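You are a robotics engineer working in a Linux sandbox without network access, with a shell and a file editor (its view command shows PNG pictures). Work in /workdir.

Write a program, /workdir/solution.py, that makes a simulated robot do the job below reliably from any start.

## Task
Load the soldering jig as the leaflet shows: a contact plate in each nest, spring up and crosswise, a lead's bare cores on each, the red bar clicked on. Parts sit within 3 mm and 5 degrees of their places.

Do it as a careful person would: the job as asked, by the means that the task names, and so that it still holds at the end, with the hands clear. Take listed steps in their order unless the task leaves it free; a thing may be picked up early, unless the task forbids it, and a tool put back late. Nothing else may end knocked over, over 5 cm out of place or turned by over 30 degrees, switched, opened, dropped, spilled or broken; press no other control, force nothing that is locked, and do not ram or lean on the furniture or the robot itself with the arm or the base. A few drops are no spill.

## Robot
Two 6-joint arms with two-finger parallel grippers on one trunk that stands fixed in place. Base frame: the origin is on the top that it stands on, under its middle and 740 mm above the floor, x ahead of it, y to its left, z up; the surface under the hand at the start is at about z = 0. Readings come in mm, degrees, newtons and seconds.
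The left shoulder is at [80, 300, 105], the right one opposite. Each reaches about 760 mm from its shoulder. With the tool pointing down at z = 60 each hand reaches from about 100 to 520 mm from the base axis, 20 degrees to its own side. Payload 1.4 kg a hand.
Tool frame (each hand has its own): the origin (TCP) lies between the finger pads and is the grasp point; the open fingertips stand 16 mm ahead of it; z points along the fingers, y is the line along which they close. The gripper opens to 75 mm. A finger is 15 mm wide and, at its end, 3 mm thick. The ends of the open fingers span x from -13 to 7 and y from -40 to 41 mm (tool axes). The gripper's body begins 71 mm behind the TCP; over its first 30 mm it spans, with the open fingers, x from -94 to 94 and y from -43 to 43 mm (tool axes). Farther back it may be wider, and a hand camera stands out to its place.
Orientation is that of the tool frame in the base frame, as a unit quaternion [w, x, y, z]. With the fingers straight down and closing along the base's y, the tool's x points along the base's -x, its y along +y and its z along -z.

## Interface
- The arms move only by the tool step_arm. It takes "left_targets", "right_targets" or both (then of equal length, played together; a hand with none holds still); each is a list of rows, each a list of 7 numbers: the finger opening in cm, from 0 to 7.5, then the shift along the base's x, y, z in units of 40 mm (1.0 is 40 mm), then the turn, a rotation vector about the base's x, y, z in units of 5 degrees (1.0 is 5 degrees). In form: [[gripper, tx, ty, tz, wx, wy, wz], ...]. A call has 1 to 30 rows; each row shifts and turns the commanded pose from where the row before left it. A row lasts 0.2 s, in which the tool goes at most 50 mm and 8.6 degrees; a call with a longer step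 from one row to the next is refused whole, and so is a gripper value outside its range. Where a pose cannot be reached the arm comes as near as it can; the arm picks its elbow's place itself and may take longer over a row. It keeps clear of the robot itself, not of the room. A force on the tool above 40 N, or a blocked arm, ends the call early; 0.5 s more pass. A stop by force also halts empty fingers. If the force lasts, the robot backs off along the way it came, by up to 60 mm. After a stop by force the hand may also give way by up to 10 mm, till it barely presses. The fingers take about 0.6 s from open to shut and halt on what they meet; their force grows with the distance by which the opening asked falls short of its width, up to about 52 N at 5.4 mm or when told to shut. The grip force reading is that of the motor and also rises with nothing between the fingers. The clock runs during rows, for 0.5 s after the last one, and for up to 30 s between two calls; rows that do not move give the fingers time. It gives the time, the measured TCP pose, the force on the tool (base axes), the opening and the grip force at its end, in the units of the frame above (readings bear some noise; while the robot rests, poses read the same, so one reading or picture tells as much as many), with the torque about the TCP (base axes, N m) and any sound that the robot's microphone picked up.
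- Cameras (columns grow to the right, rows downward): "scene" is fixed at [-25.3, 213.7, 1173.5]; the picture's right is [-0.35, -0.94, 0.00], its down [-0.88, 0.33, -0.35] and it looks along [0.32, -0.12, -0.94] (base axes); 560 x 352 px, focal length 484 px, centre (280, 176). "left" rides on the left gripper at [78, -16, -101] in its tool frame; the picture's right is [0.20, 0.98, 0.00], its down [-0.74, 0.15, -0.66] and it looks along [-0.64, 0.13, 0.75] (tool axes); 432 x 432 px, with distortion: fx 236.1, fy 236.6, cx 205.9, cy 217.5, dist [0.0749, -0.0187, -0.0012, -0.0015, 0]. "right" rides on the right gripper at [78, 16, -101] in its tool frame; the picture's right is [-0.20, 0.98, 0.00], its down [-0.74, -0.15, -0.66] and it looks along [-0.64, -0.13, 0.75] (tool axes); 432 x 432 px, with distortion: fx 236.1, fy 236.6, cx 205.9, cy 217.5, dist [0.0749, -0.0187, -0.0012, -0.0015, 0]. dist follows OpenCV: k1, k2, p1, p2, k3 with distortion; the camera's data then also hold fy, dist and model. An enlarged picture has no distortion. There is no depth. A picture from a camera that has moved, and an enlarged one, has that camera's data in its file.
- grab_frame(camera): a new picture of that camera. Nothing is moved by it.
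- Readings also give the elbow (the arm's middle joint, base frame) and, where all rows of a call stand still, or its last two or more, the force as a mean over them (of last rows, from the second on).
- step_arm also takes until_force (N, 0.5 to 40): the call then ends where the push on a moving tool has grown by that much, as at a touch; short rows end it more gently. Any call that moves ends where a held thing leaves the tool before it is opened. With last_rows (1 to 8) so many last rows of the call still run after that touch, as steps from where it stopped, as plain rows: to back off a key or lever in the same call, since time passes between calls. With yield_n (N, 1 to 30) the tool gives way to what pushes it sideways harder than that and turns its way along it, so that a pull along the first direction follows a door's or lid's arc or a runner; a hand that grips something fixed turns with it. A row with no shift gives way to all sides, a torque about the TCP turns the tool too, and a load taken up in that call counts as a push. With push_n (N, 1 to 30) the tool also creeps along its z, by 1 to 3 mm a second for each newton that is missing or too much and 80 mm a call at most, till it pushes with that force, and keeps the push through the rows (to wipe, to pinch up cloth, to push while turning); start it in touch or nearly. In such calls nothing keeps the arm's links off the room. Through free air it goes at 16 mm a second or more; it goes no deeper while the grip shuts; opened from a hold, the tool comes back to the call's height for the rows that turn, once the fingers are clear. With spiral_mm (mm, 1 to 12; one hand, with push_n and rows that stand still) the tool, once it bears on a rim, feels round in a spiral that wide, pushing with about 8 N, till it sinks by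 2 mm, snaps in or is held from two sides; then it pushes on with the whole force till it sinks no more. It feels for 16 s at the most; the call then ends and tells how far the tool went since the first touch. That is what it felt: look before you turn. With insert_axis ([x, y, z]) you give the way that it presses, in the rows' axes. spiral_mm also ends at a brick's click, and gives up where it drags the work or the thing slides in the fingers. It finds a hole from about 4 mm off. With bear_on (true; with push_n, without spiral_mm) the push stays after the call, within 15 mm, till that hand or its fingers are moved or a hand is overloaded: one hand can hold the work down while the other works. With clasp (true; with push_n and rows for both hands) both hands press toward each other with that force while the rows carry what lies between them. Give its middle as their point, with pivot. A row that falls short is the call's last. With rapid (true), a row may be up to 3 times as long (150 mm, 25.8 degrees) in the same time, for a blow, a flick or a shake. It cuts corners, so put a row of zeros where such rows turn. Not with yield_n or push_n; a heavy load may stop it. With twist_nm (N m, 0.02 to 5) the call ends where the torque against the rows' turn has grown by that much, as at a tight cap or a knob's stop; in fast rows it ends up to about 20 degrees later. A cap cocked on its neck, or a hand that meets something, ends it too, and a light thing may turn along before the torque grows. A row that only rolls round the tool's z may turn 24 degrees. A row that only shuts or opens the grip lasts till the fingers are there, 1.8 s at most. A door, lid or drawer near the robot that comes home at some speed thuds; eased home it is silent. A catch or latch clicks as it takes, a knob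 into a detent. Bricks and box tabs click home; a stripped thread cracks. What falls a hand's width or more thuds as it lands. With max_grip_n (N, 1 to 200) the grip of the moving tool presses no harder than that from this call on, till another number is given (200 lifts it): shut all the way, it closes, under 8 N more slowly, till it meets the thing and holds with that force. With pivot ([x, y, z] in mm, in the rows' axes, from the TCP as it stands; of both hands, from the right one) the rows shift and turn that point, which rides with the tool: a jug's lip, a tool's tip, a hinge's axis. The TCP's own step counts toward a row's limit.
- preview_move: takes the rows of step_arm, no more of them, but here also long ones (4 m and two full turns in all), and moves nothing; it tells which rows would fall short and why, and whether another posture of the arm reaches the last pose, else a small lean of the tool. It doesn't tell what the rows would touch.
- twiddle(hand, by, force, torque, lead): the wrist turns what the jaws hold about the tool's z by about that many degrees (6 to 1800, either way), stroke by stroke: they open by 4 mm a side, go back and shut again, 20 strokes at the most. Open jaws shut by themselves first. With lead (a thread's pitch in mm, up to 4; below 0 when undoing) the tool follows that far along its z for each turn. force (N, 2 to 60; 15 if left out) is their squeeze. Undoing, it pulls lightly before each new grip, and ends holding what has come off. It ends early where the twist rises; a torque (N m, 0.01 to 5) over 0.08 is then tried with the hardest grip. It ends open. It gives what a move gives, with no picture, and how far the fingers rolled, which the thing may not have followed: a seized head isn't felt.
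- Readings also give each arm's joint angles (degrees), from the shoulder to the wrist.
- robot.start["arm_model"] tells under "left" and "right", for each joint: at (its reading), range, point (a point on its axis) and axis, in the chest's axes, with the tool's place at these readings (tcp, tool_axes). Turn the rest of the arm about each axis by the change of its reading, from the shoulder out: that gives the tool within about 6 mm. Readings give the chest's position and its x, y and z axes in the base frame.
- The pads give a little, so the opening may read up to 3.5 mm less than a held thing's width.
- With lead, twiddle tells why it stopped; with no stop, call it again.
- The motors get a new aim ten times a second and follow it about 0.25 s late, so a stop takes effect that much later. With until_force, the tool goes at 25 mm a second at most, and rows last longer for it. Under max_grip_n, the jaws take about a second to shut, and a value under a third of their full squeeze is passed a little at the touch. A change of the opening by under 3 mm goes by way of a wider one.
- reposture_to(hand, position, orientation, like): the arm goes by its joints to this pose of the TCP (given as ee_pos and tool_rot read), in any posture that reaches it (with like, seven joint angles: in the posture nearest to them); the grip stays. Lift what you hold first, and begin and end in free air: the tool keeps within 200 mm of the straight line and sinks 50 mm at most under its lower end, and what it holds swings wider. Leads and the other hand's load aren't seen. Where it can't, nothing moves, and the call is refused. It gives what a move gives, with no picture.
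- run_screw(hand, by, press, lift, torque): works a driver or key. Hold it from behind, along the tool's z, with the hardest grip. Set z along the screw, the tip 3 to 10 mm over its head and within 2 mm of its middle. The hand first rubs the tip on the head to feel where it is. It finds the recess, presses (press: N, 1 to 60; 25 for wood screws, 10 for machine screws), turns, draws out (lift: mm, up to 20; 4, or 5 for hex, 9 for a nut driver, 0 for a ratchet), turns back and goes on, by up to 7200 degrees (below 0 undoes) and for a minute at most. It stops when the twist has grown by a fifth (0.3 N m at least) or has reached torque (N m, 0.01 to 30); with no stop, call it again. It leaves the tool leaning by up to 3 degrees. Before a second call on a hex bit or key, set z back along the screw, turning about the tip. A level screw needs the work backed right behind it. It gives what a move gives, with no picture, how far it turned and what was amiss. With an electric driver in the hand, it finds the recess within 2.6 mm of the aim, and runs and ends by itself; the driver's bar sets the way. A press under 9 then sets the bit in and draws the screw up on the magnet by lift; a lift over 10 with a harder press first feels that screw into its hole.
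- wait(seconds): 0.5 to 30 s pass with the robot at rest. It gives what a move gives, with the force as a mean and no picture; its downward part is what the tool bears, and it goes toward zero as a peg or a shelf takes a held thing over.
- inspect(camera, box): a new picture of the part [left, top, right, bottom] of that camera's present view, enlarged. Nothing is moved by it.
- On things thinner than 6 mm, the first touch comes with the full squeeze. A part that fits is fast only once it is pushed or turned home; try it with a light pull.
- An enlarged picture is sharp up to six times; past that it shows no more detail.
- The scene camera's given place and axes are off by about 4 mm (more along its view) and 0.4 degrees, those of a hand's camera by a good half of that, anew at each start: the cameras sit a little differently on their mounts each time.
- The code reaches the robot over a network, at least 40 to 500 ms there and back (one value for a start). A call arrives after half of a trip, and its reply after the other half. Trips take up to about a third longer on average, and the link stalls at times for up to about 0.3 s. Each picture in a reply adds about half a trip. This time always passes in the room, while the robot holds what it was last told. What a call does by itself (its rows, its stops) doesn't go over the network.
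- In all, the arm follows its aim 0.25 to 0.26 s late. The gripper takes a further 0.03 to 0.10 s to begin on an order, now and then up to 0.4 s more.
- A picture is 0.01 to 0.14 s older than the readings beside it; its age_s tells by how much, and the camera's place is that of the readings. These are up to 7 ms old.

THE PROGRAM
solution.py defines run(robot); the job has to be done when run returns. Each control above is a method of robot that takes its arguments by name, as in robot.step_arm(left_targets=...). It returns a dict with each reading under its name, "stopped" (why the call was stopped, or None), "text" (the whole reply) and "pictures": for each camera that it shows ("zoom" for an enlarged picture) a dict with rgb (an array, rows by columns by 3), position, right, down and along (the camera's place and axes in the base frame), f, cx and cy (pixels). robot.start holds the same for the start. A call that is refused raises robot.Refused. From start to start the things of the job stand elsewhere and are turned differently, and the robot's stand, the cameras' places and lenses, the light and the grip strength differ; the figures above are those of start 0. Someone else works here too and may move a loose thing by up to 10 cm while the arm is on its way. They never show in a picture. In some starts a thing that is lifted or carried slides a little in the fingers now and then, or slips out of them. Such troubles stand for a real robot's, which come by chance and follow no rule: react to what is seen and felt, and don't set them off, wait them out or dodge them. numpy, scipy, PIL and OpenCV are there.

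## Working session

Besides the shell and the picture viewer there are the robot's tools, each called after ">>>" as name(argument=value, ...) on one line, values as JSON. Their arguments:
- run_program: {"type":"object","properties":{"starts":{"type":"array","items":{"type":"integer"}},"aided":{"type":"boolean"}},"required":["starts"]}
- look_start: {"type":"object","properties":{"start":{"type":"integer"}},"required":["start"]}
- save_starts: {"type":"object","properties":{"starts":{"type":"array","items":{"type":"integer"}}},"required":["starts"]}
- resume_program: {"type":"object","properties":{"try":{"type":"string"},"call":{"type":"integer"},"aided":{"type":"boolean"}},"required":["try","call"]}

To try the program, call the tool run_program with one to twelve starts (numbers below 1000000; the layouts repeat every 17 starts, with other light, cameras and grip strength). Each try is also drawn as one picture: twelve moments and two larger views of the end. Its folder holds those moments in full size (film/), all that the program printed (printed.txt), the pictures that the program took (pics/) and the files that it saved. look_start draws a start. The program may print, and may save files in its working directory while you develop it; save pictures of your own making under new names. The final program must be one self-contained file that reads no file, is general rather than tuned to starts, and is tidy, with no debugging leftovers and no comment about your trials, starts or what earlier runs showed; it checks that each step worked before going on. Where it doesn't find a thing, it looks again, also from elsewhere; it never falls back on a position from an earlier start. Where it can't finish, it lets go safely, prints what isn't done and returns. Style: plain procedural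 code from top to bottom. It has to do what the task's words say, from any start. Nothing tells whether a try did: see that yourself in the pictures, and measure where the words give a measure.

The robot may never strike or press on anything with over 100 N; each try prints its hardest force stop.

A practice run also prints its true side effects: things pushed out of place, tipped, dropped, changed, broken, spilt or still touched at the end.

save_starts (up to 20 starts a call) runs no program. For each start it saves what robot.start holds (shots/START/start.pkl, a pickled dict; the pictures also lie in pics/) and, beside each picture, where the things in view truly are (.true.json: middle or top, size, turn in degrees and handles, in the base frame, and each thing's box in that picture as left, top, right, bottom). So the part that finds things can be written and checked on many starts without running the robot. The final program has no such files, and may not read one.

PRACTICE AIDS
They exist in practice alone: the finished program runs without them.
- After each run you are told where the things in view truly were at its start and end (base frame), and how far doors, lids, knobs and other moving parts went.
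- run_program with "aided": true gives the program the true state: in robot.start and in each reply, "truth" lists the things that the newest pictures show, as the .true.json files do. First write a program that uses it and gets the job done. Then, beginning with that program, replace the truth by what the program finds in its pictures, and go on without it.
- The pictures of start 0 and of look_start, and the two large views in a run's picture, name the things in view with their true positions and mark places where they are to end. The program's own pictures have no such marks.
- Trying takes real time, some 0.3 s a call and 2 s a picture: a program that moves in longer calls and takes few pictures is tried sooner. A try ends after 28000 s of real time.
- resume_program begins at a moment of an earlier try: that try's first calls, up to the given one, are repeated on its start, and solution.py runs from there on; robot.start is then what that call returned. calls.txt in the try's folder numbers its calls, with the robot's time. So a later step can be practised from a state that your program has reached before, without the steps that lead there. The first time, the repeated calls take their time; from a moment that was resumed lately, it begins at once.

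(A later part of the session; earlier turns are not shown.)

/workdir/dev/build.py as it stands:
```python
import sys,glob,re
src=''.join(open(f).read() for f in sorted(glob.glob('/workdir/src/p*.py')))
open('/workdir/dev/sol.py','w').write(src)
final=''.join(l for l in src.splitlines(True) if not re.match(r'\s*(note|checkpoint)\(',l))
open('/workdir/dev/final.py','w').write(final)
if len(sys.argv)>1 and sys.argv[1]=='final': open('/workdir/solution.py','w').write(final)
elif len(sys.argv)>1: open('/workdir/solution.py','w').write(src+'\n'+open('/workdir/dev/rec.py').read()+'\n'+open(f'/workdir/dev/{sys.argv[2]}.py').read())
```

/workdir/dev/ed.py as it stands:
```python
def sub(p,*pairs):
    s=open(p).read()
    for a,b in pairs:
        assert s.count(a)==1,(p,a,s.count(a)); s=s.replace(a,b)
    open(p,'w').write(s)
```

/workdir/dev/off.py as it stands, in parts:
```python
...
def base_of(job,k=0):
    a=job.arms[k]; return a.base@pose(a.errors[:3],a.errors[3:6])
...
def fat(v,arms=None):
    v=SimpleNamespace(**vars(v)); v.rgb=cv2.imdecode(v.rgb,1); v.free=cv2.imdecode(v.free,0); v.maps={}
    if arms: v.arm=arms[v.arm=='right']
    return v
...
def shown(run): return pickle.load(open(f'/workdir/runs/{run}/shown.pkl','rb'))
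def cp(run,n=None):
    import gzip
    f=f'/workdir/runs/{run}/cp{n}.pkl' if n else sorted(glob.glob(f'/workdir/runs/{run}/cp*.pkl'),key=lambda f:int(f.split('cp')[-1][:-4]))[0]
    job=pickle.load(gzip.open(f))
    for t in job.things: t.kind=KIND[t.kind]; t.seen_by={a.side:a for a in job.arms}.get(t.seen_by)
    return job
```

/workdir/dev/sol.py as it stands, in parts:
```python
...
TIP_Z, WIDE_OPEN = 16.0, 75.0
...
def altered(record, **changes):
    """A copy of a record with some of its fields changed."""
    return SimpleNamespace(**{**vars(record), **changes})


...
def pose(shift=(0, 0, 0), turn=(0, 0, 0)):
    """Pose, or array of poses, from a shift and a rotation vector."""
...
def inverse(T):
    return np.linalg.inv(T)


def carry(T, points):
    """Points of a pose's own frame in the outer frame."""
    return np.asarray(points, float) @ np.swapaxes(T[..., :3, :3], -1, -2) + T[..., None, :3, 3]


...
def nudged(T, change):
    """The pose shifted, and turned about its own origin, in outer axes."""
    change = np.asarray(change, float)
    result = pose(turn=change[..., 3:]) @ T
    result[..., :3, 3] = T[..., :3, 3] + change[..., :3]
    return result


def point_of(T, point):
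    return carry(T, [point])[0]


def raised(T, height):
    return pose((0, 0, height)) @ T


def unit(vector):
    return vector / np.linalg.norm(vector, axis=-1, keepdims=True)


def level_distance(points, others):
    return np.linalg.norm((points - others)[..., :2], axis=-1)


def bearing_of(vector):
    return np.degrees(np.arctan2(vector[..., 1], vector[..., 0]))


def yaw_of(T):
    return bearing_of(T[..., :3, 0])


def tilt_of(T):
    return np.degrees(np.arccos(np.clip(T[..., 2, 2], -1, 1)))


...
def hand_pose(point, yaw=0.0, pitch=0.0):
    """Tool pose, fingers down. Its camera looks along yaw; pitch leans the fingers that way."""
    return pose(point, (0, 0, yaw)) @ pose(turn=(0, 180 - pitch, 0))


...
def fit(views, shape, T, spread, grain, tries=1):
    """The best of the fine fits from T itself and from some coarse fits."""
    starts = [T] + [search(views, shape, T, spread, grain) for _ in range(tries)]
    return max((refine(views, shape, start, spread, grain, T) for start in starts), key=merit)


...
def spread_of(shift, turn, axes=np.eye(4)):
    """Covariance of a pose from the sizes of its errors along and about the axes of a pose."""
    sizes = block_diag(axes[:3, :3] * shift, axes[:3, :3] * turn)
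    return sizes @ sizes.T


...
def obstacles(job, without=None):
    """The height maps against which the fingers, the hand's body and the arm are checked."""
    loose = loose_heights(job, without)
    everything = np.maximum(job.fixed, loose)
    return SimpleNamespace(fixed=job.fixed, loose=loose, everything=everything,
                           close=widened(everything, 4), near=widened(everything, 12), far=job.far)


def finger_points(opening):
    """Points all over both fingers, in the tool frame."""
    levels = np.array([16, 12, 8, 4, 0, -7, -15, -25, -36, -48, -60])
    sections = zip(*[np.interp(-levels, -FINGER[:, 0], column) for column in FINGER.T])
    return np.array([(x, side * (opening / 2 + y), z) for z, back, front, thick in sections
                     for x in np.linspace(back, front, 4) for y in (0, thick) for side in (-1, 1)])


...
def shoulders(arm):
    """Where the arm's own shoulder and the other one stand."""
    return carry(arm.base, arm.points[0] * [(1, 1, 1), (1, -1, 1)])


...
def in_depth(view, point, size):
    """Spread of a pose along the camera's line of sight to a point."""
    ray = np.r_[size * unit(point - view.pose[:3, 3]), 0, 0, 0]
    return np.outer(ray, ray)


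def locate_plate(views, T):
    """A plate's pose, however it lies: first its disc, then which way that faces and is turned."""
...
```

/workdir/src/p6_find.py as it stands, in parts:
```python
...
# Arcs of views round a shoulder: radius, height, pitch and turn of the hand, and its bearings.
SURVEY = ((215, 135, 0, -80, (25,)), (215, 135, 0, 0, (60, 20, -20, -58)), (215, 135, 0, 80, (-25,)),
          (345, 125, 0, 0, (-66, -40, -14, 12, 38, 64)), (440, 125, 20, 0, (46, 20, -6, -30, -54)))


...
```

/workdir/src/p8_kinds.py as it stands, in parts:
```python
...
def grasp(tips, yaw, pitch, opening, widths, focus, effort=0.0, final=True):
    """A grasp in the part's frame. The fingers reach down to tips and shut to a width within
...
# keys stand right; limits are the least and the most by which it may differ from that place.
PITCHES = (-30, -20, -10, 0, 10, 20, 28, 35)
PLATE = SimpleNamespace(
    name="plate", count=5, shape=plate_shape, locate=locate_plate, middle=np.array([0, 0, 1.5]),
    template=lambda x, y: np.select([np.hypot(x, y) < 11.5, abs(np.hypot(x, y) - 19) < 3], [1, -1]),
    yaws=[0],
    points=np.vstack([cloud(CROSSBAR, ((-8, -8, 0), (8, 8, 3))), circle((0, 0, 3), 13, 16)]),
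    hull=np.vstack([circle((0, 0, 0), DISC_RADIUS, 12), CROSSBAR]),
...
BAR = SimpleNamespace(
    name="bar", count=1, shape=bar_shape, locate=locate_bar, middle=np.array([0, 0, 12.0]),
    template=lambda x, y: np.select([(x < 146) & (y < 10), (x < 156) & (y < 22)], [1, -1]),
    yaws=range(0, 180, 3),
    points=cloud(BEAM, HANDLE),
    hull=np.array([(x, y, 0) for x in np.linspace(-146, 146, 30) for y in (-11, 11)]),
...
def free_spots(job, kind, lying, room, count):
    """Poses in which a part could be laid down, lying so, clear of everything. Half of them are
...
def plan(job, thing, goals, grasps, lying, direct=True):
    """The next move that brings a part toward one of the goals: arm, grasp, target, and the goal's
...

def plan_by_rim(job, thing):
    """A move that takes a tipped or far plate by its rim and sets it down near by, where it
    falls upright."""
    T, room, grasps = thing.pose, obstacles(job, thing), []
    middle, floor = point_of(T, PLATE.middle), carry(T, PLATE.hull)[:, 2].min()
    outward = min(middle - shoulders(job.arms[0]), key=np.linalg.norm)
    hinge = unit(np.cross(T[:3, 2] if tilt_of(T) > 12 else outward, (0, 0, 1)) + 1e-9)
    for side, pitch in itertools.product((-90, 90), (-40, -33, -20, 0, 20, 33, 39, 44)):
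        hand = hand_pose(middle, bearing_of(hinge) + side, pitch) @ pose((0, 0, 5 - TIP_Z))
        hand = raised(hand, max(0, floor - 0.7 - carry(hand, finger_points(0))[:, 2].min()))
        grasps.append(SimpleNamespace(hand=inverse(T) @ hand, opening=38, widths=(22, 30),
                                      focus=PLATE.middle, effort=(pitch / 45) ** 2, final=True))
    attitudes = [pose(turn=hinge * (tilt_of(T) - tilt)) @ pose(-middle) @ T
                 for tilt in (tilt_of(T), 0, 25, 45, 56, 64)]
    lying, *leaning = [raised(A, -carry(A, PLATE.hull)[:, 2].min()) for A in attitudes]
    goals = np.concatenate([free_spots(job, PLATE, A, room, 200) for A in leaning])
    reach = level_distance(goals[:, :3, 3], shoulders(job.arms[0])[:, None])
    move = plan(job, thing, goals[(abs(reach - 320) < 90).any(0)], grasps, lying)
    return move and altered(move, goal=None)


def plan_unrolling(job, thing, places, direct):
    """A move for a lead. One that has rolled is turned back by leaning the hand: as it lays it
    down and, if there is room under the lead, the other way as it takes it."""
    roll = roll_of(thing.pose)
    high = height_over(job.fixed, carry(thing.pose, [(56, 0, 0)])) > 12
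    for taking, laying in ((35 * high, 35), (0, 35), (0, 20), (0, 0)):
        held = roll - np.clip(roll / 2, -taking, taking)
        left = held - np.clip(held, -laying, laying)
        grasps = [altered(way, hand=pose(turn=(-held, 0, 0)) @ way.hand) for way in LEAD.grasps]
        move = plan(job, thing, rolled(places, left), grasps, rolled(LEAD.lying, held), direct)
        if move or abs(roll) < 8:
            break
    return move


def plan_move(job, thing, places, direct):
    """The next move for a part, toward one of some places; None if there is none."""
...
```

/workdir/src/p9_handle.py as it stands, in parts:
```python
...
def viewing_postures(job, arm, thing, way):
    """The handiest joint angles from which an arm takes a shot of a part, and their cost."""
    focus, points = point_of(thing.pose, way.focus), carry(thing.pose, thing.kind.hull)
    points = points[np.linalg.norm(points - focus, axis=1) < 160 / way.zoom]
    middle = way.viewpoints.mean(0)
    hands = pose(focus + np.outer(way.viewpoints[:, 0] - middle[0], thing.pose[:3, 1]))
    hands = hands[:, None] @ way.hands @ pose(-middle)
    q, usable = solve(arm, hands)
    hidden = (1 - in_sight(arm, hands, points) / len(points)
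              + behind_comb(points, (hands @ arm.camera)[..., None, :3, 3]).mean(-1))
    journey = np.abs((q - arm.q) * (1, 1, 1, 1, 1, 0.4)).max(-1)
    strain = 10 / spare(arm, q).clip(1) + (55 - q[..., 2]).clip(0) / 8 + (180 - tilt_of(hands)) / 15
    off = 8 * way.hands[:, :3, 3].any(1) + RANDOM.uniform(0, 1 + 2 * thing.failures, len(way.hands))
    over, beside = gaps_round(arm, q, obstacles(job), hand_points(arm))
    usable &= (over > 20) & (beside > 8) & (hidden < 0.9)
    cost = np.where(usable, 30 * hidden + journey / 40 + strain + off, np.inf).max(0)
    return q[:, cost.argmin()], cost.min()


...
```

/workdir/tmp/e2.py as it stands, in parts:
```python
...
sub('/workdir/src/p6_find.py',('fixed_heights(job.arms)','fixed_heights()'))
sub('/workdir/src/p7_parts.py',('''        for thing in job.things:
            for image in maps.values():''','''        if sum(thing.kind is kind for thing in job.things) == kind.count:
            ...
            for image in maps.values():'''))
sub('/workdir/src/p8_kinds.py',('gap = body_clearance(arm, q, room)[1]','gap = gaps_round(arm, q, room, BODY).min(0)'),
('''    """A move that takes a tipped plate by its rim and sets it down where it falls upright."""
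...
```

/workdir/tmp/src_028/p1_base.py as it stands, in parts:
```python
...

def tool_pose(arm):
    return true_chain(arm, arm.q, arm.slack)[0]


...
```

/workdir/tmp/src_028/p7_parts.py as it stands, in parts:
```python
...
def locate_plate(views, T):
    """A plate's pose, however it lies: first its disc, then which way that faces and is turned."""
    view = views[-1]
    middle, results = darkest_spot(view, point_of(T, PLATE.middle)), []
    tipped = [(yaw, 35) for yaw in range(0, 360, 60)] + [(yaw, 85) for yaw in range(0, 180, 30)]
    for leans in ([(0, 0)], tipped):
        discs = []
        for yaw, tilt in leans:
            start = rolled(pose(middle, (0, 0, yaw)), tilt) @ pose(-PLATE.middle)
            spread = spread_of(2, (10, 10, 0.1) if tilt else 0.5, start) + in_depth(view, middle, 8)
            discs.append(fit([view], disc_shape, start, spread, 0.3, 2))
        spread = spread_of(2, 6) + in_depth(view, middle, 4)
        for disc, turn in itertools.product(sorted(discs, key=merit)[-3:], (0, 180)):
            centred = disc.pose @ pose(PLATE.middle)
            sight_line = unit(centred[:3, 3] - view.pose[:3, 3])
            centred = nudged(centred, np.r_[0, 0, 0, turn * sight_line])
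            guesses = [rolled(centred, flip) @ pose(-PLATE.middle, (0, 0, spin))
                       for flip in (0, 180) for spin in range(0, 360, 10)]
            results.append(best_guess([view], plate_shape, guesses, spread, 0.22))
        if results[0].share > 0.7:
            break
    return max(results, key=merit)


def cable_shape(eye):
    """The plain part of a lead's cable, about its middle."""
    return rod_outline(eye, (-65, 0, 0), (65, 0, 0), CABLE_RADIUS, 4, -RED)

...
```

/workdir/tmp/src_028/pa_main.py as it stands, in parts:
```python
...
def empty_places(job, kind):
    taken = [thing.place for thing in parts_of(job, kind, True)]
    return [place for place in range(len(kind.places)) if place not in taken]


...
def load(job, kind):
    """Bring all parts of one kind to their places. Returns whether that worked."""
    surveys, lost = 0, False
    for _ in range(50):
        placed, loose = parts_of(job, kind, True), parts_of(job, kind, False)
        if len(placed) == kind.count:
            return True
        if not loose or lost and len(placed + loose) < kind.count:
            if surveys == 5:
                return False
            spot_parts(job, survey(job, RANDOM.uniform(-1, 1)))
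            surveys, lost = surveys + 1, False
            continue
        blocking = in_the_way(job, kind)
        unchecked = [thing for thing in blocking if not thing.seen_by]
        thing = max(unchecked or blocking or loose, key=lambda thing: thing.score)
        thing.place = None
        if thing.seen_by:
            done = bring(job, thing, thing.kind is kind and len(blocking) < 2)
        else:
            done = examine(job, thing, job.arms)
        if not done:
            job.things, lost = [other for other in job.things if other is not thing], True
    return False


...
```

View /workdir/tmp/m.png

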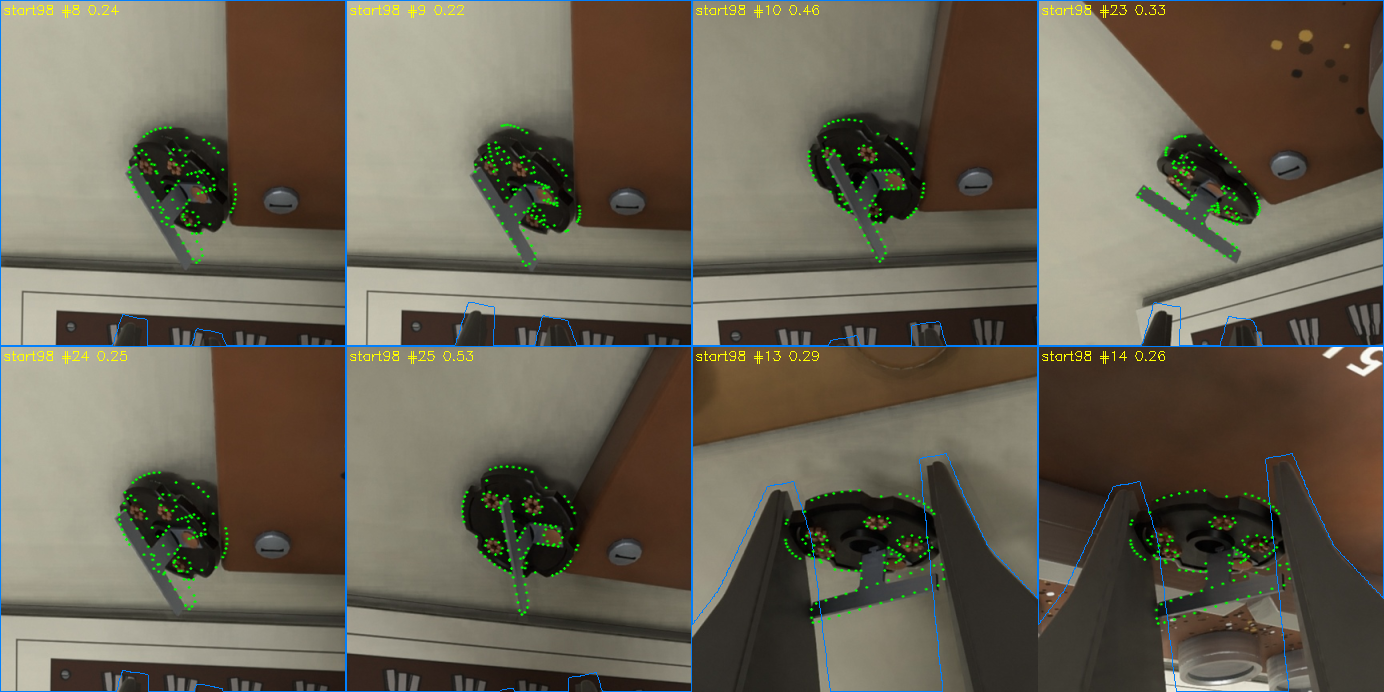

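```bash
cd /workdir && cat > tmp/c9.py <<'EOF'
import sys; sys.path.insert(0,'/workdir/dev')
from off import *
for run in sorted(glob.glob('runs/02[2-7]_start*/shown.pkl'))[int(sys.argv[1])::2]:
    run=run.split('/')[1]
    for i,(n,what,k,T0,T,share,V) in enumerate(shown(run)):
        if k=='plate' and what=='examine' and (share<.5 or tilt_of(T)>10) and share>0:
            V=[fat(v) for v in V]; view=V[-1]; r=locate_plate(V,T0); out=[r.share]; t0=time.time()
            for _ in range(2):
                sp=spread_of(2,10)+in_depth(view,r.pose[:3,3],5)
                r=max(r,fit(V,plate_shape,r.pose,sp,.22,5),key=merit); out.append(r.share)
            print(run,i,'was %.2f'%share,np.array(out),r.pose[:3,3].round(),'yaw %.0f tilt %.0f'%(yaw_of(r.pose),tilt_of(r.pose)),'%.1fs'%(time.time()-t0),flush=True)
EOF
(timeout 560 python3 tmp/c9.py 0 > tmp/o1.txt & timeout 560 python3 tmp/c9.py 1 > tmp/o2.txt; wait); sort tmp/o1.txt tmp/o2.txt
```

```text
022_start34 42 was 0.38 [0.36 0.36 0.36] [121. -49.  22.] yaw 179 tilt 2 1.2s
022_start34 43 was 0.38 [0.36 0.36 0.36] [118.  -1.  24.] yaw 179 tilt 3 1.2s
022_start37 13 was 0.48 [0.5 0.5 0.5] [  48. -292.    0.] yaw -34 tilt 1 1.3s
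022_start38 34 was 0.55 [0.51 0.51 0.51] [  31. -350.   10.] yaw -2 tilt 86 1.2s
022_start38 50 was 0.42 [0.41 0.41 0.41] [ 119. -101.   23.] yaw -180 tilt 1 1.1s
022_start38 7 was 0.45 [0.47 0.47 0.47] [ 102. -304.    0.] yaw 102 tilt 2 0.9s
022_start40 19 was 0.50 [0.5 0.5 0.5] [   5. -215.    8.] yaw 12 tilt 147 0.7s
022_start40 43 was 0.26 [0.23 0.23 0.23] [-166.  346.    2.] yaw -95 tilt 91 1.0s
022_start40 44 was 0.16 [0.2 0.2 0.2] [-166.  344.   -1.] yaw 130 tilt 2 1.2s
022_start40 55 was 0.49 [0.46 0.49 0.49] [119.  49.  24.] yaw 180 tilt 0 0.9s
022_start40 6 was 0.55 [0.57 0.57 0.57] [-136. -343.    7.] yaw 112 tilt 25 0.9s
022_start41 21 was 0.53 [0.49 0.49 0.49] [-170. -284.   18.] yaw -165 tilt 35 1.1s
022_start41 34 was 0.45 [0.54 0.54 0.54] [119.  98.  24.] yaw 180 tilt 8 1.3s
022_start41 37 was 0.47 [0.59 0.59 0.59] [119. -97.  23.] yaw -180 tilt 6 0.9s
022_start41 38 was 0.49 [0.5 0.5 0.5] [120. -98.  23.] yaw 180 tilt 7 1.1s
022_start41 48 was 0.47 [0.56 0.56 0.56] [119.  98.  23.] yaw 179 tilt 7 1.3s
022_start44 14 was 0.37 [0.54 0.54 0.54] [ 116. -275.   15.] yaw 140 tilt 22 1.0s
022_start44 15 was 0.34 [0.53 0.53 0.53] [ 116. -275.   15.] yaw 140 tilt 23 0.9s
022_start44 16 was 0.43 [0.45 0.57 0.57] [ 139. -165.    7.] yaw -178 tilt 30 1.0s
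022_start44 33 was 0.58 [0.56 0.56 0.56] [ 115. -276.   15.] yaw 140 tilt 22 0.9s
022_start44 41 was 0.48 [0.49 0.49 0.49] [120. -49.  22.] yaw 179 tilt 0 0.9s
022_start44 44 was 0.43 [0.47 0.47 0.47] [121.   0.  22.] yaw 179 tilt 1 0.9s
022_start44 7 was 0.40 [0.42 0.42 0.42] [  -3. -293.   16.] yaw 41 tilt 32 1.1s
022_start47 13 was 0.57 [0.56 0.56 0.56] [ 137. -166.    7.] yaw -61 tilt 31 1.1s
022_start47 27 was 0.54 [0.54 0.54 0.54] [  77. -279.    4.] yaw -146 tilt 27 0.9s
022_start47 49 was 0.16 [0.19 0.19 0.19] [-137.  329.    5.] yaw -115 tilt 102 1.0s
022_start47 50 was 0.16 [0.21 0.21 0.21] [-140.  332.    3.] yaw -142 tilt 77 1.3s
022_start47 79 was 0.45 [0.45 0.45 0.46] [119.  -1.  23.] yaw -180 tilt 1 0.9s
022_start47 8 was 0.25 [0.26 0.28 0.28] [ 142. -168.   -1.] yaw 151 tilt 39 1.0s
022_start47 81 was 0.49 [0.44 0.44 0.44] [118. 101.  23.] yaw -179 tilt 1 1.3s
022_start47 82 was 0.42 [0.42 0.42 0.42] [121. -51.  21.] yaw 180 tilt 1 1.3s
022_start47 83 was 0.48 [0.44 0.44 0.44] [ 119. -101.   22.] yaw -179 tilt 1 1.3s
022_start47 9 was 0.59 [0.56 0.56 0.56] [ 134. -168.    6.] yaw -58 tilt 28 1.0s
023_start3 15 was 0.47 [0.49 0.49 0.49] [  46. -290.    3.] yaw -34 tilt 0 1.3s
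023_start40 100 was 0.52 [0.51 0.52 0.52] [   5. -214.   10.] yaw 11 tilt 147 0.5s
023_start40 102 was 0.52 [0.53 0.53 0.53] [   5. -216.    8.] yaw 12 tilt 147 0.5s
023_start40 104 was 0.49 [0.5 0.5 0.5] [   5. -213.    9.] yaw 12 tilt 147 0.7s
023_start40 106 was 0.51 [0.52 0.52 0.52] [   4. -216.    8.] yaw 12 tilt 147 0.7s
023_start40 108 was 0.54 [0.53 0.53 0.53] [   5. -216.    7.] yaw 12 tilt 147 0.8s
023_start40 110 was 0.49 [0.48 0.48 0.48] [   6. -214.    9.] yaw 12 tilt 146 0.5s
023_start40 112 was 0.55 [0.54 0.54 0.54] [   5. -213.    9.] yaw 11 tilt 147 0.7s
023_start40 114 was 0.55 [0.53 0.53 0.53] [   5. -213.    8.] yaw 12 tilt 147 0.5s
023_start40 116 was 0.50 [0.5 0.5 0.5] [   5. -216.    7.] yaw 12 tilt 147 0.5s
023_start40 117 was 0.18 [0.2 0.2 0.2] [-158.  343.   -4.] yaw -33 tilt 76 0.5s
023_start40 118 was 0.20 [0.21 0.21 0.21] [-145.  342.   -4.] yaw 89 tilt 3 0.5s
023_start40 119 was 0.29 [0.3 0.3 0.3] [ -33. -671.   33.] yaw -77 tilt 39 0.5s
023_start40 120 was 0.40 [0.39 0.39 0.39] [ -54. -685.   26.] yaw 16 tilt 44 0.5s
023_start40 122 was 0.30 [0.29 0.29 0.29] [ -64. -679.   31.] yaw -120 tilt 43 0.5s
023_start40 123 was 0.27 [0.3 0.3 0.3] [ -58. -679.   29.] yaw -104 tilt 40 0.5s
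023_start40 124 was 0.54 [0.55 0.55 0.55] [   5. -214.   10.] yaw 11 tilt 147 0.6s
023_start40 126 was 0.51 [0.54 0.55 0.55] [   5. -215.    9.] yaw 12 tilt 146 0.7s
023_start40 128 was 0.47 [0.49 0.49 0.49] [   5. -214.    7.] yaw 12 tilt 147 0.5s
023_start40 21 was 0.49 [0.53 0.55 0.55] [   5. -215.    9.] yaw 12 tilt 147 0.9s
023_start40 23 was 0.51 [0.5 0.5 0.5] [   6. -214.    8.] yaw 11 tilt 147 1.1s
023_start40 25 was 0.57 [0.56 0.56 0.56] [   5. -215.    8.] yaw 12 tilt 147 0.9s
023_start40 27 was 0.51 [0.58 0.58 0.58] [   4. -215.   10.] yaw 12 tilt 146 0.8s
023_start40 29 was 0.53 [0.6 0.6 0.6] [   4. -215.   10.] yaw 12 tilt 146 1.0s
023_start40 31 was 0.53 [0.55 0.55 0.55] [   5. -215.    7.] yaw 12 tilt 147 1.2s
023_start40 33 was 0.56 [0.54 0.54 0.54] [   8. -212.    6.] yaw 11 tilt 147 0.8s
023_start40 35 was 0.49 [0.5 0.5 0.5] [   7. -217.    7.] yaw 8 tilt 146 0.5s
023_start40 37 was 0.49 [0.49 0.5  0.5 ] [   5. -214.    9.] yaw 11 tilt 146 0.7s
023_start40 38 was 0.53 [0.54 0.54 0.54] [   5. -216.    7.] yaw 12 tilt 147 0.5s
023_start40 40 was 0.53 [0.54 0.54 0.54] [   5. -213.    8.] yaw 12 tilt 147 0.5s
023_start40 42 was 0.50 [0.52 0.53 0.53] [   5. -216.    7.] yaw 12 tilt 147 0.6s
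023_start40 44 was 0.56 [0.56 0.56 0.56] [   5. -215.    7.] yaw 12 tilt 147 0.7s
023_start40 46 was 0.52 [0.49 0.49 0.49] [   5. -214.   11.] yaw 11 tilt 147 0.7s
023_start40 48 was 0.57 [0.56 0.56 0.56] [   6. -213.    8.] yaw 11 tilt 147 0.5s
023_start40 50 was 0.56 [0.57 0.57 0.57] [   6. -213.    8.] yaw 12 tilt 147 0.7s
023_start40 52 was 0.46 [0.45 0.45 0.45] [   5. -214.    9.] yaw 12 tilt 146 0.8s
023_start40 54 was 0.55 [0.57 0.58 0.58] [   8. -213.    6.] yaw 12 tilt 147 0.6s
023_start40 55 was 0.49 [0.53 0.53 0.53] [   7. -215.    8.] yaw 13 tilt 147 0.6s
023_start40 57 was 0.52 [0.56 0.56 0.56] [   8. -215.    6.] yaw 12 tilt 147 0.8s
023_start40 59 was 0.50 [0.58 0.59 0.59] [   4. -215.   10.] yaw 12 tilt 146 0.7s
023_start40 61 was 0.50 [0.55 0.56 0.56] [   4. -216.    9.] yaw 12 tilt 146 0.6s
023_start40 63 was 0.51 [0.49 0.49 0.49] [   5. -214.    8.] yaw 12 tilt 147 0.5s
023_start40 65 was 0.58 [0.58 0.58 0.58] [   5. -215.    8.] yaw 12 tilt 147 0.7s
023_start40 67 was 0.53 [0.58 0.58 0.58] [   4. -215.   10.] yaw 12 tilt 146 0.7s
023_start40 69 was 0.48 [0.46 0.46 0.46] [   5. -214.    8.] yaw 11 tilt 146 0.8s
023_start40 7 was 0.57 [0.56 0.56 0.56] [-137. -345.    7.] yaw 112 tilt 25 1.1s
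023_start40 71 was 0.48 [0.48 0.48 0.48] [   5. -214.    8.] yaw 12 tilt 147 0.6s
023_start40 72 was 0.48 [0.48 0.48 0.48] [   6. -215.    7.] yaw 12 tilt 147 0.8s
023_start40 74 was 0.55 [0.54 0.54 0.54] [   5. -215.    7.] yaw 12 tilt 147 0.8s
023_start40 76 was 0.54 [0.53 0.53 0.53] [   6. -216.    7.] yaw 12 tilt 147 0.8s
023_start40 78 was 0.50 [0.5 0.5 0.5] [   5. -213.    8.] yaw 12 tilt 147 0.8s
023_start40 80 was 0.50 [0.54 0.55 0.55] [   4. -215.    9.] yaw 12 tilt 146 0.5s
023_start40 82 was 0.52 [0.51 0.51 0.51] [   5. -214.   11.] yaw 11 tilt 147 0.5s
023_start40 84 was 0.54 [0.53 0.53 0.53] [   5. -213.    9.] yaw 12 tilt 147 0.5s
023_start40 86 was 0.53 [0.61 0.61 0.61] [   4. -215.   11.] yaw 12 tilt 146 0.7s
023_start40 88 was 0.46 [0.49 0.49 0.49] [   6. -214.    8.] yaw 12 tilt 147 0.6s
023_start40 96 was 0.16 [0.29 0.3  0.3 ] [ -15. -670.   35.] yaw -61 tilt 39 0.8s
023_start40 97 was 0.29 [0.3 0.3 0.3] [ -21. -672.   33.] yaw -54 tilt 40 0.8s
023_start40 98 was 0.17 [0.19 0.2  0.21] [-165.  283.   -6.] yaw 72 tilt 118 0.5s
023_start40 99 was 0.16 [0.18 0.19 0.19] [-165.  282.   -5.] yaw 83 tilt 122 0.5s
024_start3 30 was 0.43 [0.63 0.63 0.63] [ 16. -50.  13.] yaw -17 tilt 1 0.9s
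024_start60 18 was 0.48 [0.52 0.52 0.52] [ 127. -249.   -0.] yaw 172 tilt 2 1.2s
024_start60 21 was 0.47 [0.51 0.51 0.51] [ 127. -248.   -0.] yaw 172 tilt 2 1.1s
024_start62 3 was 0.06 [0.07 0.07 0.07] [ 136. -197.   19.] yaw -100 tilt 135 0.6s
024_start8 12 was 0.46 [0.48 0.48 0.48] [  93. -256.    1.] yaw 113 tilt 2 1.3s
024_start8 33 was 0.19 [0.22 0.22 0.22] [-124.  444.   23.] yaw 61 tilt 71 1.3s
024_start8 34 was 0.18 [0.19 0.19 0.19] [-120.  430.   19.] yaw -69 tilt 59 1.4s
025_start70 29 was 0.48 [0.45 0.45 0.45] [  62. -174.    1.] yaw 15 tilt 0 1.3s
025_start73 93 was 0.38 [0.43 0.49 0.49] [ 52. -52.  11.] yaw 87 tilt 95 0.4s
025_start73 95 was 0.41 [0.35 0.34 0.34] [ 48. -53.  17.] yaw 92 tilt 84 0.5s
025_start77 19 was 0.67 [0.68 0.74 0.74] [ 140. -269.   39.] yaw 127 tilt 58 0.5s
025_start77 20 was 0.34 [0.39 0.41 0.41] [ 135. -267.   35.] yaw 154 tilt 36 0.4s
025_start77 37 was 0.17 [0.19 0.2  0.2 ] [-93. 394.   5.] yaw -15 tilt 97 1.4s
025_start77 38 was 0.22 [0.18 0.18 0.18] [-91. 395.   4.] yaw -110 tilt 50 0.8s
025_start77 44 was 0.47 [0.35 0.53 0.55] [ 216. -341.   -1.] yaw -120 tilt 1 0.8s
026_start89 29 was 0.38 [0.59 0.6  0.6 ] [   3. -100.   13.] yaw 115 tilt 0 0.5s
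026_start89 36 was 0.59 [0.56 0.56 0.56] [  31. -352.   10.] yaw -2 tilt 86 0.5s
026_start91 21 was 0.51 [0.5 0.5 0.5] [   5. -214.    8.] yaw 13 tilt 147 0.5s
026_start91 27 was 0.71 [0.71 0.72 0.72] [ -20. -364.   12.] yaw 48 tilt 146 0.5s
026_start91 31 was 0.32 [0.36 0.36 0.36] [58. 31. 37.] yaw -91 tilt 119 0.8s
026_start91 32 was 0.29 [0.39 0.41 0.41] [58. 29. 39.] yaw -134 tilt 117 0.8s
026_start91 7 was 0.57 [0.56 0.56 0.56] [-137. -343.    7.] yaw 112 tilt 25 0.6s
026_start95 19 was 0.51 [0.51 0.51 0.51] [  -2. -293.   16.] yaw 41 tilt 33 1.0s
026_start95 26 was 0.49 [0.49 0.49 0.49] [ 116. -274.   14.] yaw 140 tilt 23 1.0s
026_start95 7 was 0.55 [0.42 0.51 0.51] [ 138. -165.    8.] yaw -178 tilt 30 0.9s
027_start92 25 was 0.57 [0.53 0.54 0.54] [-169. -282.   20.] yaw -165 tilt 35 1.0s
027_start93 12 was 0.46 [0.47 0.47 0.47] [  95. -256.    2.] yaw 111 tilt 3 0.8s
027_start98 10 was 0.46 [0.44 0.44 0.44] [ 135. -166.    6.] yaw -58 tilt 28 0.6s
027_start98 8 was 0.24 [0.27 0.41 0.41] [ 137. -166.    5.] yaw -57 tilt 27 0.8s
027_start98 9 was 0.22 [0.23 0.39 0.41] [ 137. -166.    6.] yaw -57 tilt 28 0.5s
```

```bash
cd /workdir && python3 - <<'EOF'
import sys; sys.path.insert(0,'dev')
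from ed import sub
sub('src/p7_parts.py',
('''        if results[0].share > 0.7:
            break
    return max(results, key=merit)
''','''        if results[0].share > 0.7:
            return results[0]
    for _ in range(2):
        best = max(results, key=merit).pose
        spread = spread_of(2, 10) + in_depth(view, middle, 5)
        results.append(fit([view], plate_shape, best, spread, 0.22, 5))
    return max(results, key=merit)
'''))
EOF
sed -n '/^def locate_plate/,/^def cable_shape/p' src/p7_parts.py | head -32
```

```text
def locate_plate(views, T):
    """A plate's pose, however it lies: first its disc, then which way that faces and is turned."""
    view = views[-1]
    middle, results = darkest_spot(view, point_of(T, PLATE.middle)), []
    tipped = [(yaw, 35) for yaw in range(0, 360, 60)] + [(yaw, 85) for yaw in range(0, 180, 30)]
    for leans in ([(0, 0)], tipped):
        discs = []
        for yaw, tilt in leans:
            start = rolled(pose(middle, (0, 0, yaw)), tilt) @ pose(-PLATE.middle)
            spread = spread_of(2, (10, 10, 0.1) if tilt else 0.5, start) + in_depth(view, middle, 8)
            discs.append(fit([view], disc_shape, start, spread, 0.3, 2))
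        spread = spread_of(2, 6) + in_depth(view, middle, 4)
        for disc, turn in itertools.product(sorted(discs, key=merit)[-3:], (0, 180)):
            centred = disc.pose @ pose(PLATE.middle)
            sight_line = unit(centred[:3, 3] - view.pose[:3, 3])
            centred = nudged(centred, np.r_[0, 0, 0, turn * sight_line])
            guesses = [rolled(centred, flip) @ pose(-PLATE.middle, (0, 0, spin))
                       for flip in (0, 180) for spin in range(0, 360, 10)]
            results.append(best_guess([view], plate_shape, guesses, spread, 0.22))
        if results[0].share > 0.7:
            return results[0]
    for _ in range(2):
        best = max(results, key=merit).pose
        spread = spread_of(2, 10) + in_depth(view, middle, 5)
        results.append(fit([view], plate_shape, best, spread, 0.22, 5))
    return max(results, key=merit)


def cable_shape(eye):
```

```bash
cd /workdir && python3 - <<'EOF'
import sys; sys.path.insert(0,'dev')
from ed import sub
s=open('src/p8_kinds.py').read()
a=s.index('def plan_by_rim'); b=s.index('def plan_unrolling')
s=s[:a]+'''def rim_grasps(T, hinge, swings):
    """Grasps across the disc of a plate that lies at T: along its level diameter, the hinge, or
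    swung from there about the disc's axis."""
    middle, floor, grasps = point_of(T, PLATE.middle), carry(T, PLATE.hull)[:, 2].min(), []
    for swing, side, pitch in itertools.product(swings, (-90, 90), RIM_PITCHES):
        hand = nudged(hand_pose(middle, bearing_of(hinge) + side, pitch),
                      np.r_[0, 0, 0, swing * T[:3, 2]]) @ pose((0, 0, 5 - TIP_Z))
        hand = raised(hand, max(0, floor - 0.7 - carry(hand, finger_points(30))[:, 2].min()))
        grasps.append(SimpleNamespace(hand=inverse(T) @ hand, opening=38, widths=(22, 30),
                                      focus=PLATE.middle, effort=(pitch / 45) ** 2, final=True))
    return grasps


def plan_by_rim(job, thing):
    """A move that takes a tipped or far plate by its rim and sets it down near by, where it
    falls upright."""
    T, room, middle = thing.pose, obstacles(job, thing), point_of(thing.pose, PLATE.middle)
    outward = min(middle - shoulders(job.arms[0]), key=np.linalg.norm)
    hinge = unit(np.cross(T[:3, 2] if tilt_of(T) > 12 else outward, (0, 0, 1)) + 1e-9)
    attitudes = [pose(turn=hinge * (tilt_of(T) - tilt)) @ pose(-middle) @ T
                 for tilt in (tilt_of(T), 0, 25, 45, 56, 64)]
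    lying, *leaning = [raised(A, -carry(A, PLATE.hull)[:, 2].min()) for A in attitudes]
    goals = np.concatenate([free_spots(job, PLATE, A, room, 200) for A in leaning])
    reach = level_distance(goals[:, :3, 3], shoulders(job.arms[0])[:, None])
    goals = goals[(abs(reach - 320) < 90).any(0)]
    for swings in ((0,), (-18, 18), (-36, 36)):
        move = plan(job, thing, goals, rim_grasps(T, hinge, swings), lying)
        if move:
            return altered(move, goal=None)
    return None


'''+s[b:]
s=s.replace('''PITCHES = (-30, -20, -10, 0, 10, 20, 28, 35)
''','''PITCHES, RIM_PITCHES = (-30, -20, -10, 0, 10, 20, 28, 35), (-40, -33, -20, 0, 20, 33, 39, 44)
''')
open('src/p8_kinds.py','w').write(s)
sub('src/p9_handle.py',('1 + 2 * thing.failures, len(way.hands))','1 + 3 * thing.failures, len(way.hands))'))
sub('src/pa_main.py',('surveys == 5','surveys == 7'),('for _ in range(50)','for _ in range(70)'))
EOF
cat > tmp/v3.py <<'EOF'
import sys; sys.path.insert(0,'/workdir/dev')
from off import *
sol.note=lambda *a:print('  ',*a)
for run,n in (('027_start98',210),('027_start98',371),('027_start98',270)):
    job=cp(run,n); th=[t for t in job.things if t.kind is PLATE and t.seen_by and t.place is None][0]; print(th.pose[:3,3], tilt_of(th.pose)); t0=time.time()
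    m=plan_move(job,th,PLATE.places[empty_places(job,PLATE)],True)
    print(m and (m.arm.side,m.target[:3,3],tilt_of(m.target),(th.pose@m.grasp.hand)[:3,:],inverse(m.grasp.hand)[:3,3]),time.time()-t0)
job=cp('027_start94',444); th=[t for t in job.things if t.kind is BAR][0]
for a in job.arms: print(viewing_postures(job,a,th,BAR.search))
th.pose=pose((-198.2,-478.3,0),(0,0,92))
for a in job.arms: print(viewing_postures(job,a,th,BAR.search))
for _ in range(4):
    m=plan_move(job,th,BAR.places,True); print(m.arm.side,m.target[:3,3],yaw_of(m.target),m.grasp.hand[:3,3]); th.pose=m.target
    if m.goal is not None: break
EOF
python3 tmp/v3.py; python3 dev/lint.py | grep -v shadows
```

```text
[ 134.72 -165.66    5.75] 28.237631862891043
     option 1 20 97 4.627975910670055
('right', array([ -6.71, -88.54,  12.  ]), np.float64(0.0), array([[   0.27,   -0.96,    0.06,  134.07],
       [  -0.91,   -0.24,    0.35, -170.17],
       [  -0.32,   -0.15,   -0.94,   18.13]]), array([ 0.03,  0.11, 13.19])) 9.123311042785645
[ 134.23 -165.5     6.07] 28.34092929468708
     option 1 4 161 9.748146672019079
('right', array([-183.56, -189.18,    5.68]), np.float64(25.000000000000004), array([[  -0.04,   -1.  ,    0.02,  134.03],
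       [  -0.94,    0.05,    0.34, -169.97],
       [  -0.34,    0.  ,   -0.94,   17.73]]), array([-0.22,  0.  , 12.48])) 5.553462266921997
[  80.57 -275.51    4.78] 26.315090991476858
     option 1 11 56 1.7373167515678967
('right', array([-29.51, -48.14,  12.  ]), np.float64(0.0), array([[  -1.  ,   -0.04,    0.  ,   81.24],
       [  -0.04,    1.  ,   -0.  , -275.48],
       [  -0.  ,    0.  ,   -1.  ,   17.12]]), array([ 0.66,  0.  , 12.34])) 6.211768865585327
(array([[ 63.48,  20.57,  83.61,  52.83,  60.7 , -60.61],
       [ 72.09,  14.88,  91.52,  46.15,  63.53, -51.35]]), np.float64(17.556660341984156))
(array([[ 31.12,   8.71,  90.65,  83.36,  87.04,  65.89],
       [ 37.29,  -2.83, 102.66,  82.48,  86.99,  72.07]]), np.float64(16.945851612447605))
(array([[ 59.81,  33.57,  59.7 ,  64.54,  54.78, -65.7 ],
       [ 67.19,  25.19,  72.85,  54.89,  57.14, -57.18]]), np.float64(17.972416333685985))
(array([[ 25.5 ,   6.11,  94.43,  82.53,  86.45,  63.19],
       [ 31.02,  -5.94, 106.36,  82.18,  86.37,  68.71]]), np.float64(15.907026413855746))
     option 1 20 223 19.697563306052576
   cannot carry
     option 1 20 182 19.698240559636783
   cannot carry
     option 1 20 227 19.74191813906159
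   cannot carry
     option 1 20 328 19.7426019646458
   cannot carry
     option 1 20 299 19.748497011583986
   cannot carry
     option 1 20 367 19.79192340494978
   cannot carry
     option 1 20 542 19.838549816650307
   cannot carry
     option 1 20 506 19.86553888430223
   cannot carry
     option 1 20 218 19.8676777655226
   cannot carry
     option 1 20 280 20.149873901313157
   cannot carry
     option 1 20 271 20.29237266664173
   cannot carry
     option 1 20 252 21.01464167192803
   cannot carry
     option 1 20 273 21.119839251399743
   cannot carry
     option 1 20 312 21.15490917694177
   cannot carry
     option 1 20 205 21.17153700574043
   cannot carry
unused globals set()
unused local fingertip_shape {'eye'}
fields never read {None}
long [1059] lines 1850Traceback (most recent call last):
  File "/workdir/tmp/v3.py", line 13, in <module>
    m=plan_move(job,th,BAR.places,True); print(m.arm.side,m.target[:3,3],yaw_of(m.target),m.grasp.hand[:3,3]); th.pose=m.target
                                               ^^^^^
AttributeError: 'NoneType' object has no attribute 'arm'
```

```bash
cd /workdir && grep -n '\.base' src/*.py && cat > tmp/v4.py <<'EOF'
import sys; sys.path.insert(0,'/workdir/dev')
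from off import *
for r in sorted(glob.glob('runs/027_start*')):
    job=cp(r[5:]); print(r[5:],*[np.r_[shoulders(a)[0,:2],carry(base_of(job,k),a.points[0]*[(1,1,1),(1,-1,1)])[:,:2].ravel()].round() for k,a in enumerate(job.arms)])
EOF
python3 tmp/v4.py
```

```text
src/p1_base.py:213:    base = arm.fix @ arm.base @ pose(place[..., :3], place[..., 3:])
src/p1_base.py:225:        local = inverse(arm.base) @ target
src/p5_move.py:86:    return carry(arm.base, arm.points[0] * [(1, 1, 1), (1, -1, 1)])
src/p5_move.py:94:    points, post = carry(T, points), carry(arm.base, [(20, 0, 0)])
src/p6_find.py:134:    return arm.base @ hand_pose(point, (bearing + turn) * arm.outward, pitch)
src/p6_find.py:164:                arm.base = inverse(jig) @ arm.base
src/p7_parts.py:31:    ahead = carry(inverse(job.arms[0].base), points)[..., 0]
src/p8_kinds.py:138:    draws[::2, 1] = RANDOM.normal(job.arms[0].base[1, 3], 130, 10000)
027_start100 [-252.  118. -262.   99. -262. -501.] [-294. -481. -249. -496. -249.  104.]
027_start86 [-315.  140. -316.  149. -312. -451.] [-315. -460. -337. -449. -327.  151.]
027_start88 [-318.   38. -308.   52. -307. -548.] [-276. -561. -307. -552. -306.   48.]
027_start92 [-270.  100. -269.  102. -261. -497.] [-270. -500. -272. -499. -277.  101.]
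027_start93 [-310.   45. -322.   51. -322. -550.] [-310. -555. -319. -553. -309.   46.]
027_start94 [-324.   52. -293.   53. -291. -547.] [-283. -546. -333. -544. -331.   56.]
027_start96 [-265.  245. -271.  252. -271. -348.] [-265. -355. -282. -348. -278.  252.]
027_start97 [-318.   33. -302.   52. -302. -548.] [-276. -566. -312. -551. -316.   49.]
027_start98 [-315.  150. -327.  151. -324. -449.] [-315. -450. -304. -450. -302.  150.]
027_start99 [-311.   72. -308.   48. -308. -553.] [-353. -527. -310. -549. -312.   51.]
```

```bash
cd /workdir && python3 - <<'EOF'
import sys; sys.path.insert(0,'dev')
from ed import sub
sub('src/p1_base.py',
('''def tool_pose(arm):''','''def stand(arm):
    """Where the robot stands, as this arm has learnt it."""
    return arm.base @ pose(arm.errors[:3], arm.errors[3:6])


def tool_pose(arm):'''),
('local = inverse(arm.base) @ target','local = inverse(stand(arm)) @ target'))
sub('src/p5_move.py',('return carry(arm.base, arm.points[0]','return carry(stand(arm), arm.points[0]'),('carry(arm.base, [(20, 0, 0)])','carry(stand(arm), [(20, 0, 0)])'))
sub('src/p6_find.py',('return arm.base @ hand_pose(point','return stand(arm) @ hand_pose(point'),
('''SURVEY = ((215, 135, 0, -80, (25,)), (215, 135, 0, 0, (60, 20, -20, -58)), (215, 135, 0, 80, (-25,)),
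          (345, 125, 0, 0, (-66, -40, -14, 12, 38, 64)), (440, 125, 20, 0, (46, 20, -6, -30, -54)))
''','''SURVEY = ((215, 135, 0, -80, [25]), (215, 135, 0, 0, [60, 20, -20, -58]), (215, 135, 0, 80, [-25]),
          (345, 125, 0, 0, [-66, -40, -14, 12, 38, 64]), (440, 125, 20, 0, [46, 20, -6, -30, -54]))
'''))
sub('src/p7_parts.py',('inverse(job.arms[0].base)','inverse(stand(job.arms[0]))'))
sub('src/p8_kinds.py',('job.arms[0].base[1, 3]','stand(job.arms[0])[1, 3]'))
EOF
cat > tmp/v3.py <<'EOF'
import sys; sys.path.insert(0,'/workdir/dev')
from off import *
sol.note=lambda *a:print('  ',*a)
for run,n in (('027_start94',444),('026_start77',None)):
  job=cp(run,n); th=[t for t in job.things if t.kind is BAR][0]; job.things=[th]
  for dx in (0,-15):
    th.pose=pose((-198.2+dx,-478.3,0),(0,0,92)); print(run,dx)
    for a in job.arms: print(viewing_postures(job,a,th,BAR.search)[1])
    for _ in range(4):
        m=plan_move(job,th,BAR.places,True)
        if not m: break
        print(m.arm.side,m.target[:3,3],yaw_of(m.target),m.grasp.hand[:3,3]); th.pose=m.target
        if m.goal is not None: break
EOF
python3 tmp/v3.py | uniq | head -70; python3 dev/lint.py | grep -v shadows
```

```text
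027_start94 0
17.832209075788448
16.09092249172501
     option 1 3 6 9.955062598680852
right [-189.33 -337.28    0.  ] 79.81676848963019 [ 0.5  0.  28.5]
     option 0 11 0 1.1071729516206512
left [21.8  0.  31.7] -89.99999999999999 [-0.5  0.  28.5]
027_start94 -15
17.903339877865097
16.78951863989629
     option 1 3 183 10.99612031790911
right [-196.69 -329.37    0.  ] 87.23097409232764 [ 0.5  0.  28.5]
     option 0 11 0 1.0647670673404261
left [21.8  0.  31.7] -89.99999999999999 [-0.5  0.  28.5]
026_start77 0
19.55589281253521
14.661748694933381
     option 1 3 319 10.211322596237927
right [-191.17 -286.28    0.  ] 97.75991144081098 [ 0.5  0.  28.5]
     option 0 11 0 0.9344470934182081
left [21.8  0.  31.7] -89.99999999999999 [-0.5  0.  28.5]
026_start77 -15
19.47210524115811
14.602896582120636
     option 1 3 30 11.896560763541913
right [-202.82 -318.71    0.  ] 92.63632745992878 [ 0.5  0.  28.5]
     option 0 11 0 1.0125234563387442
left [21.8  0.  31.7] -89.99999999999999 [-0.5  0.  28.5]
unused globals set()
unused local fingertip_shape {'eye'}
fields never read {None}
long [] lines 1855
```

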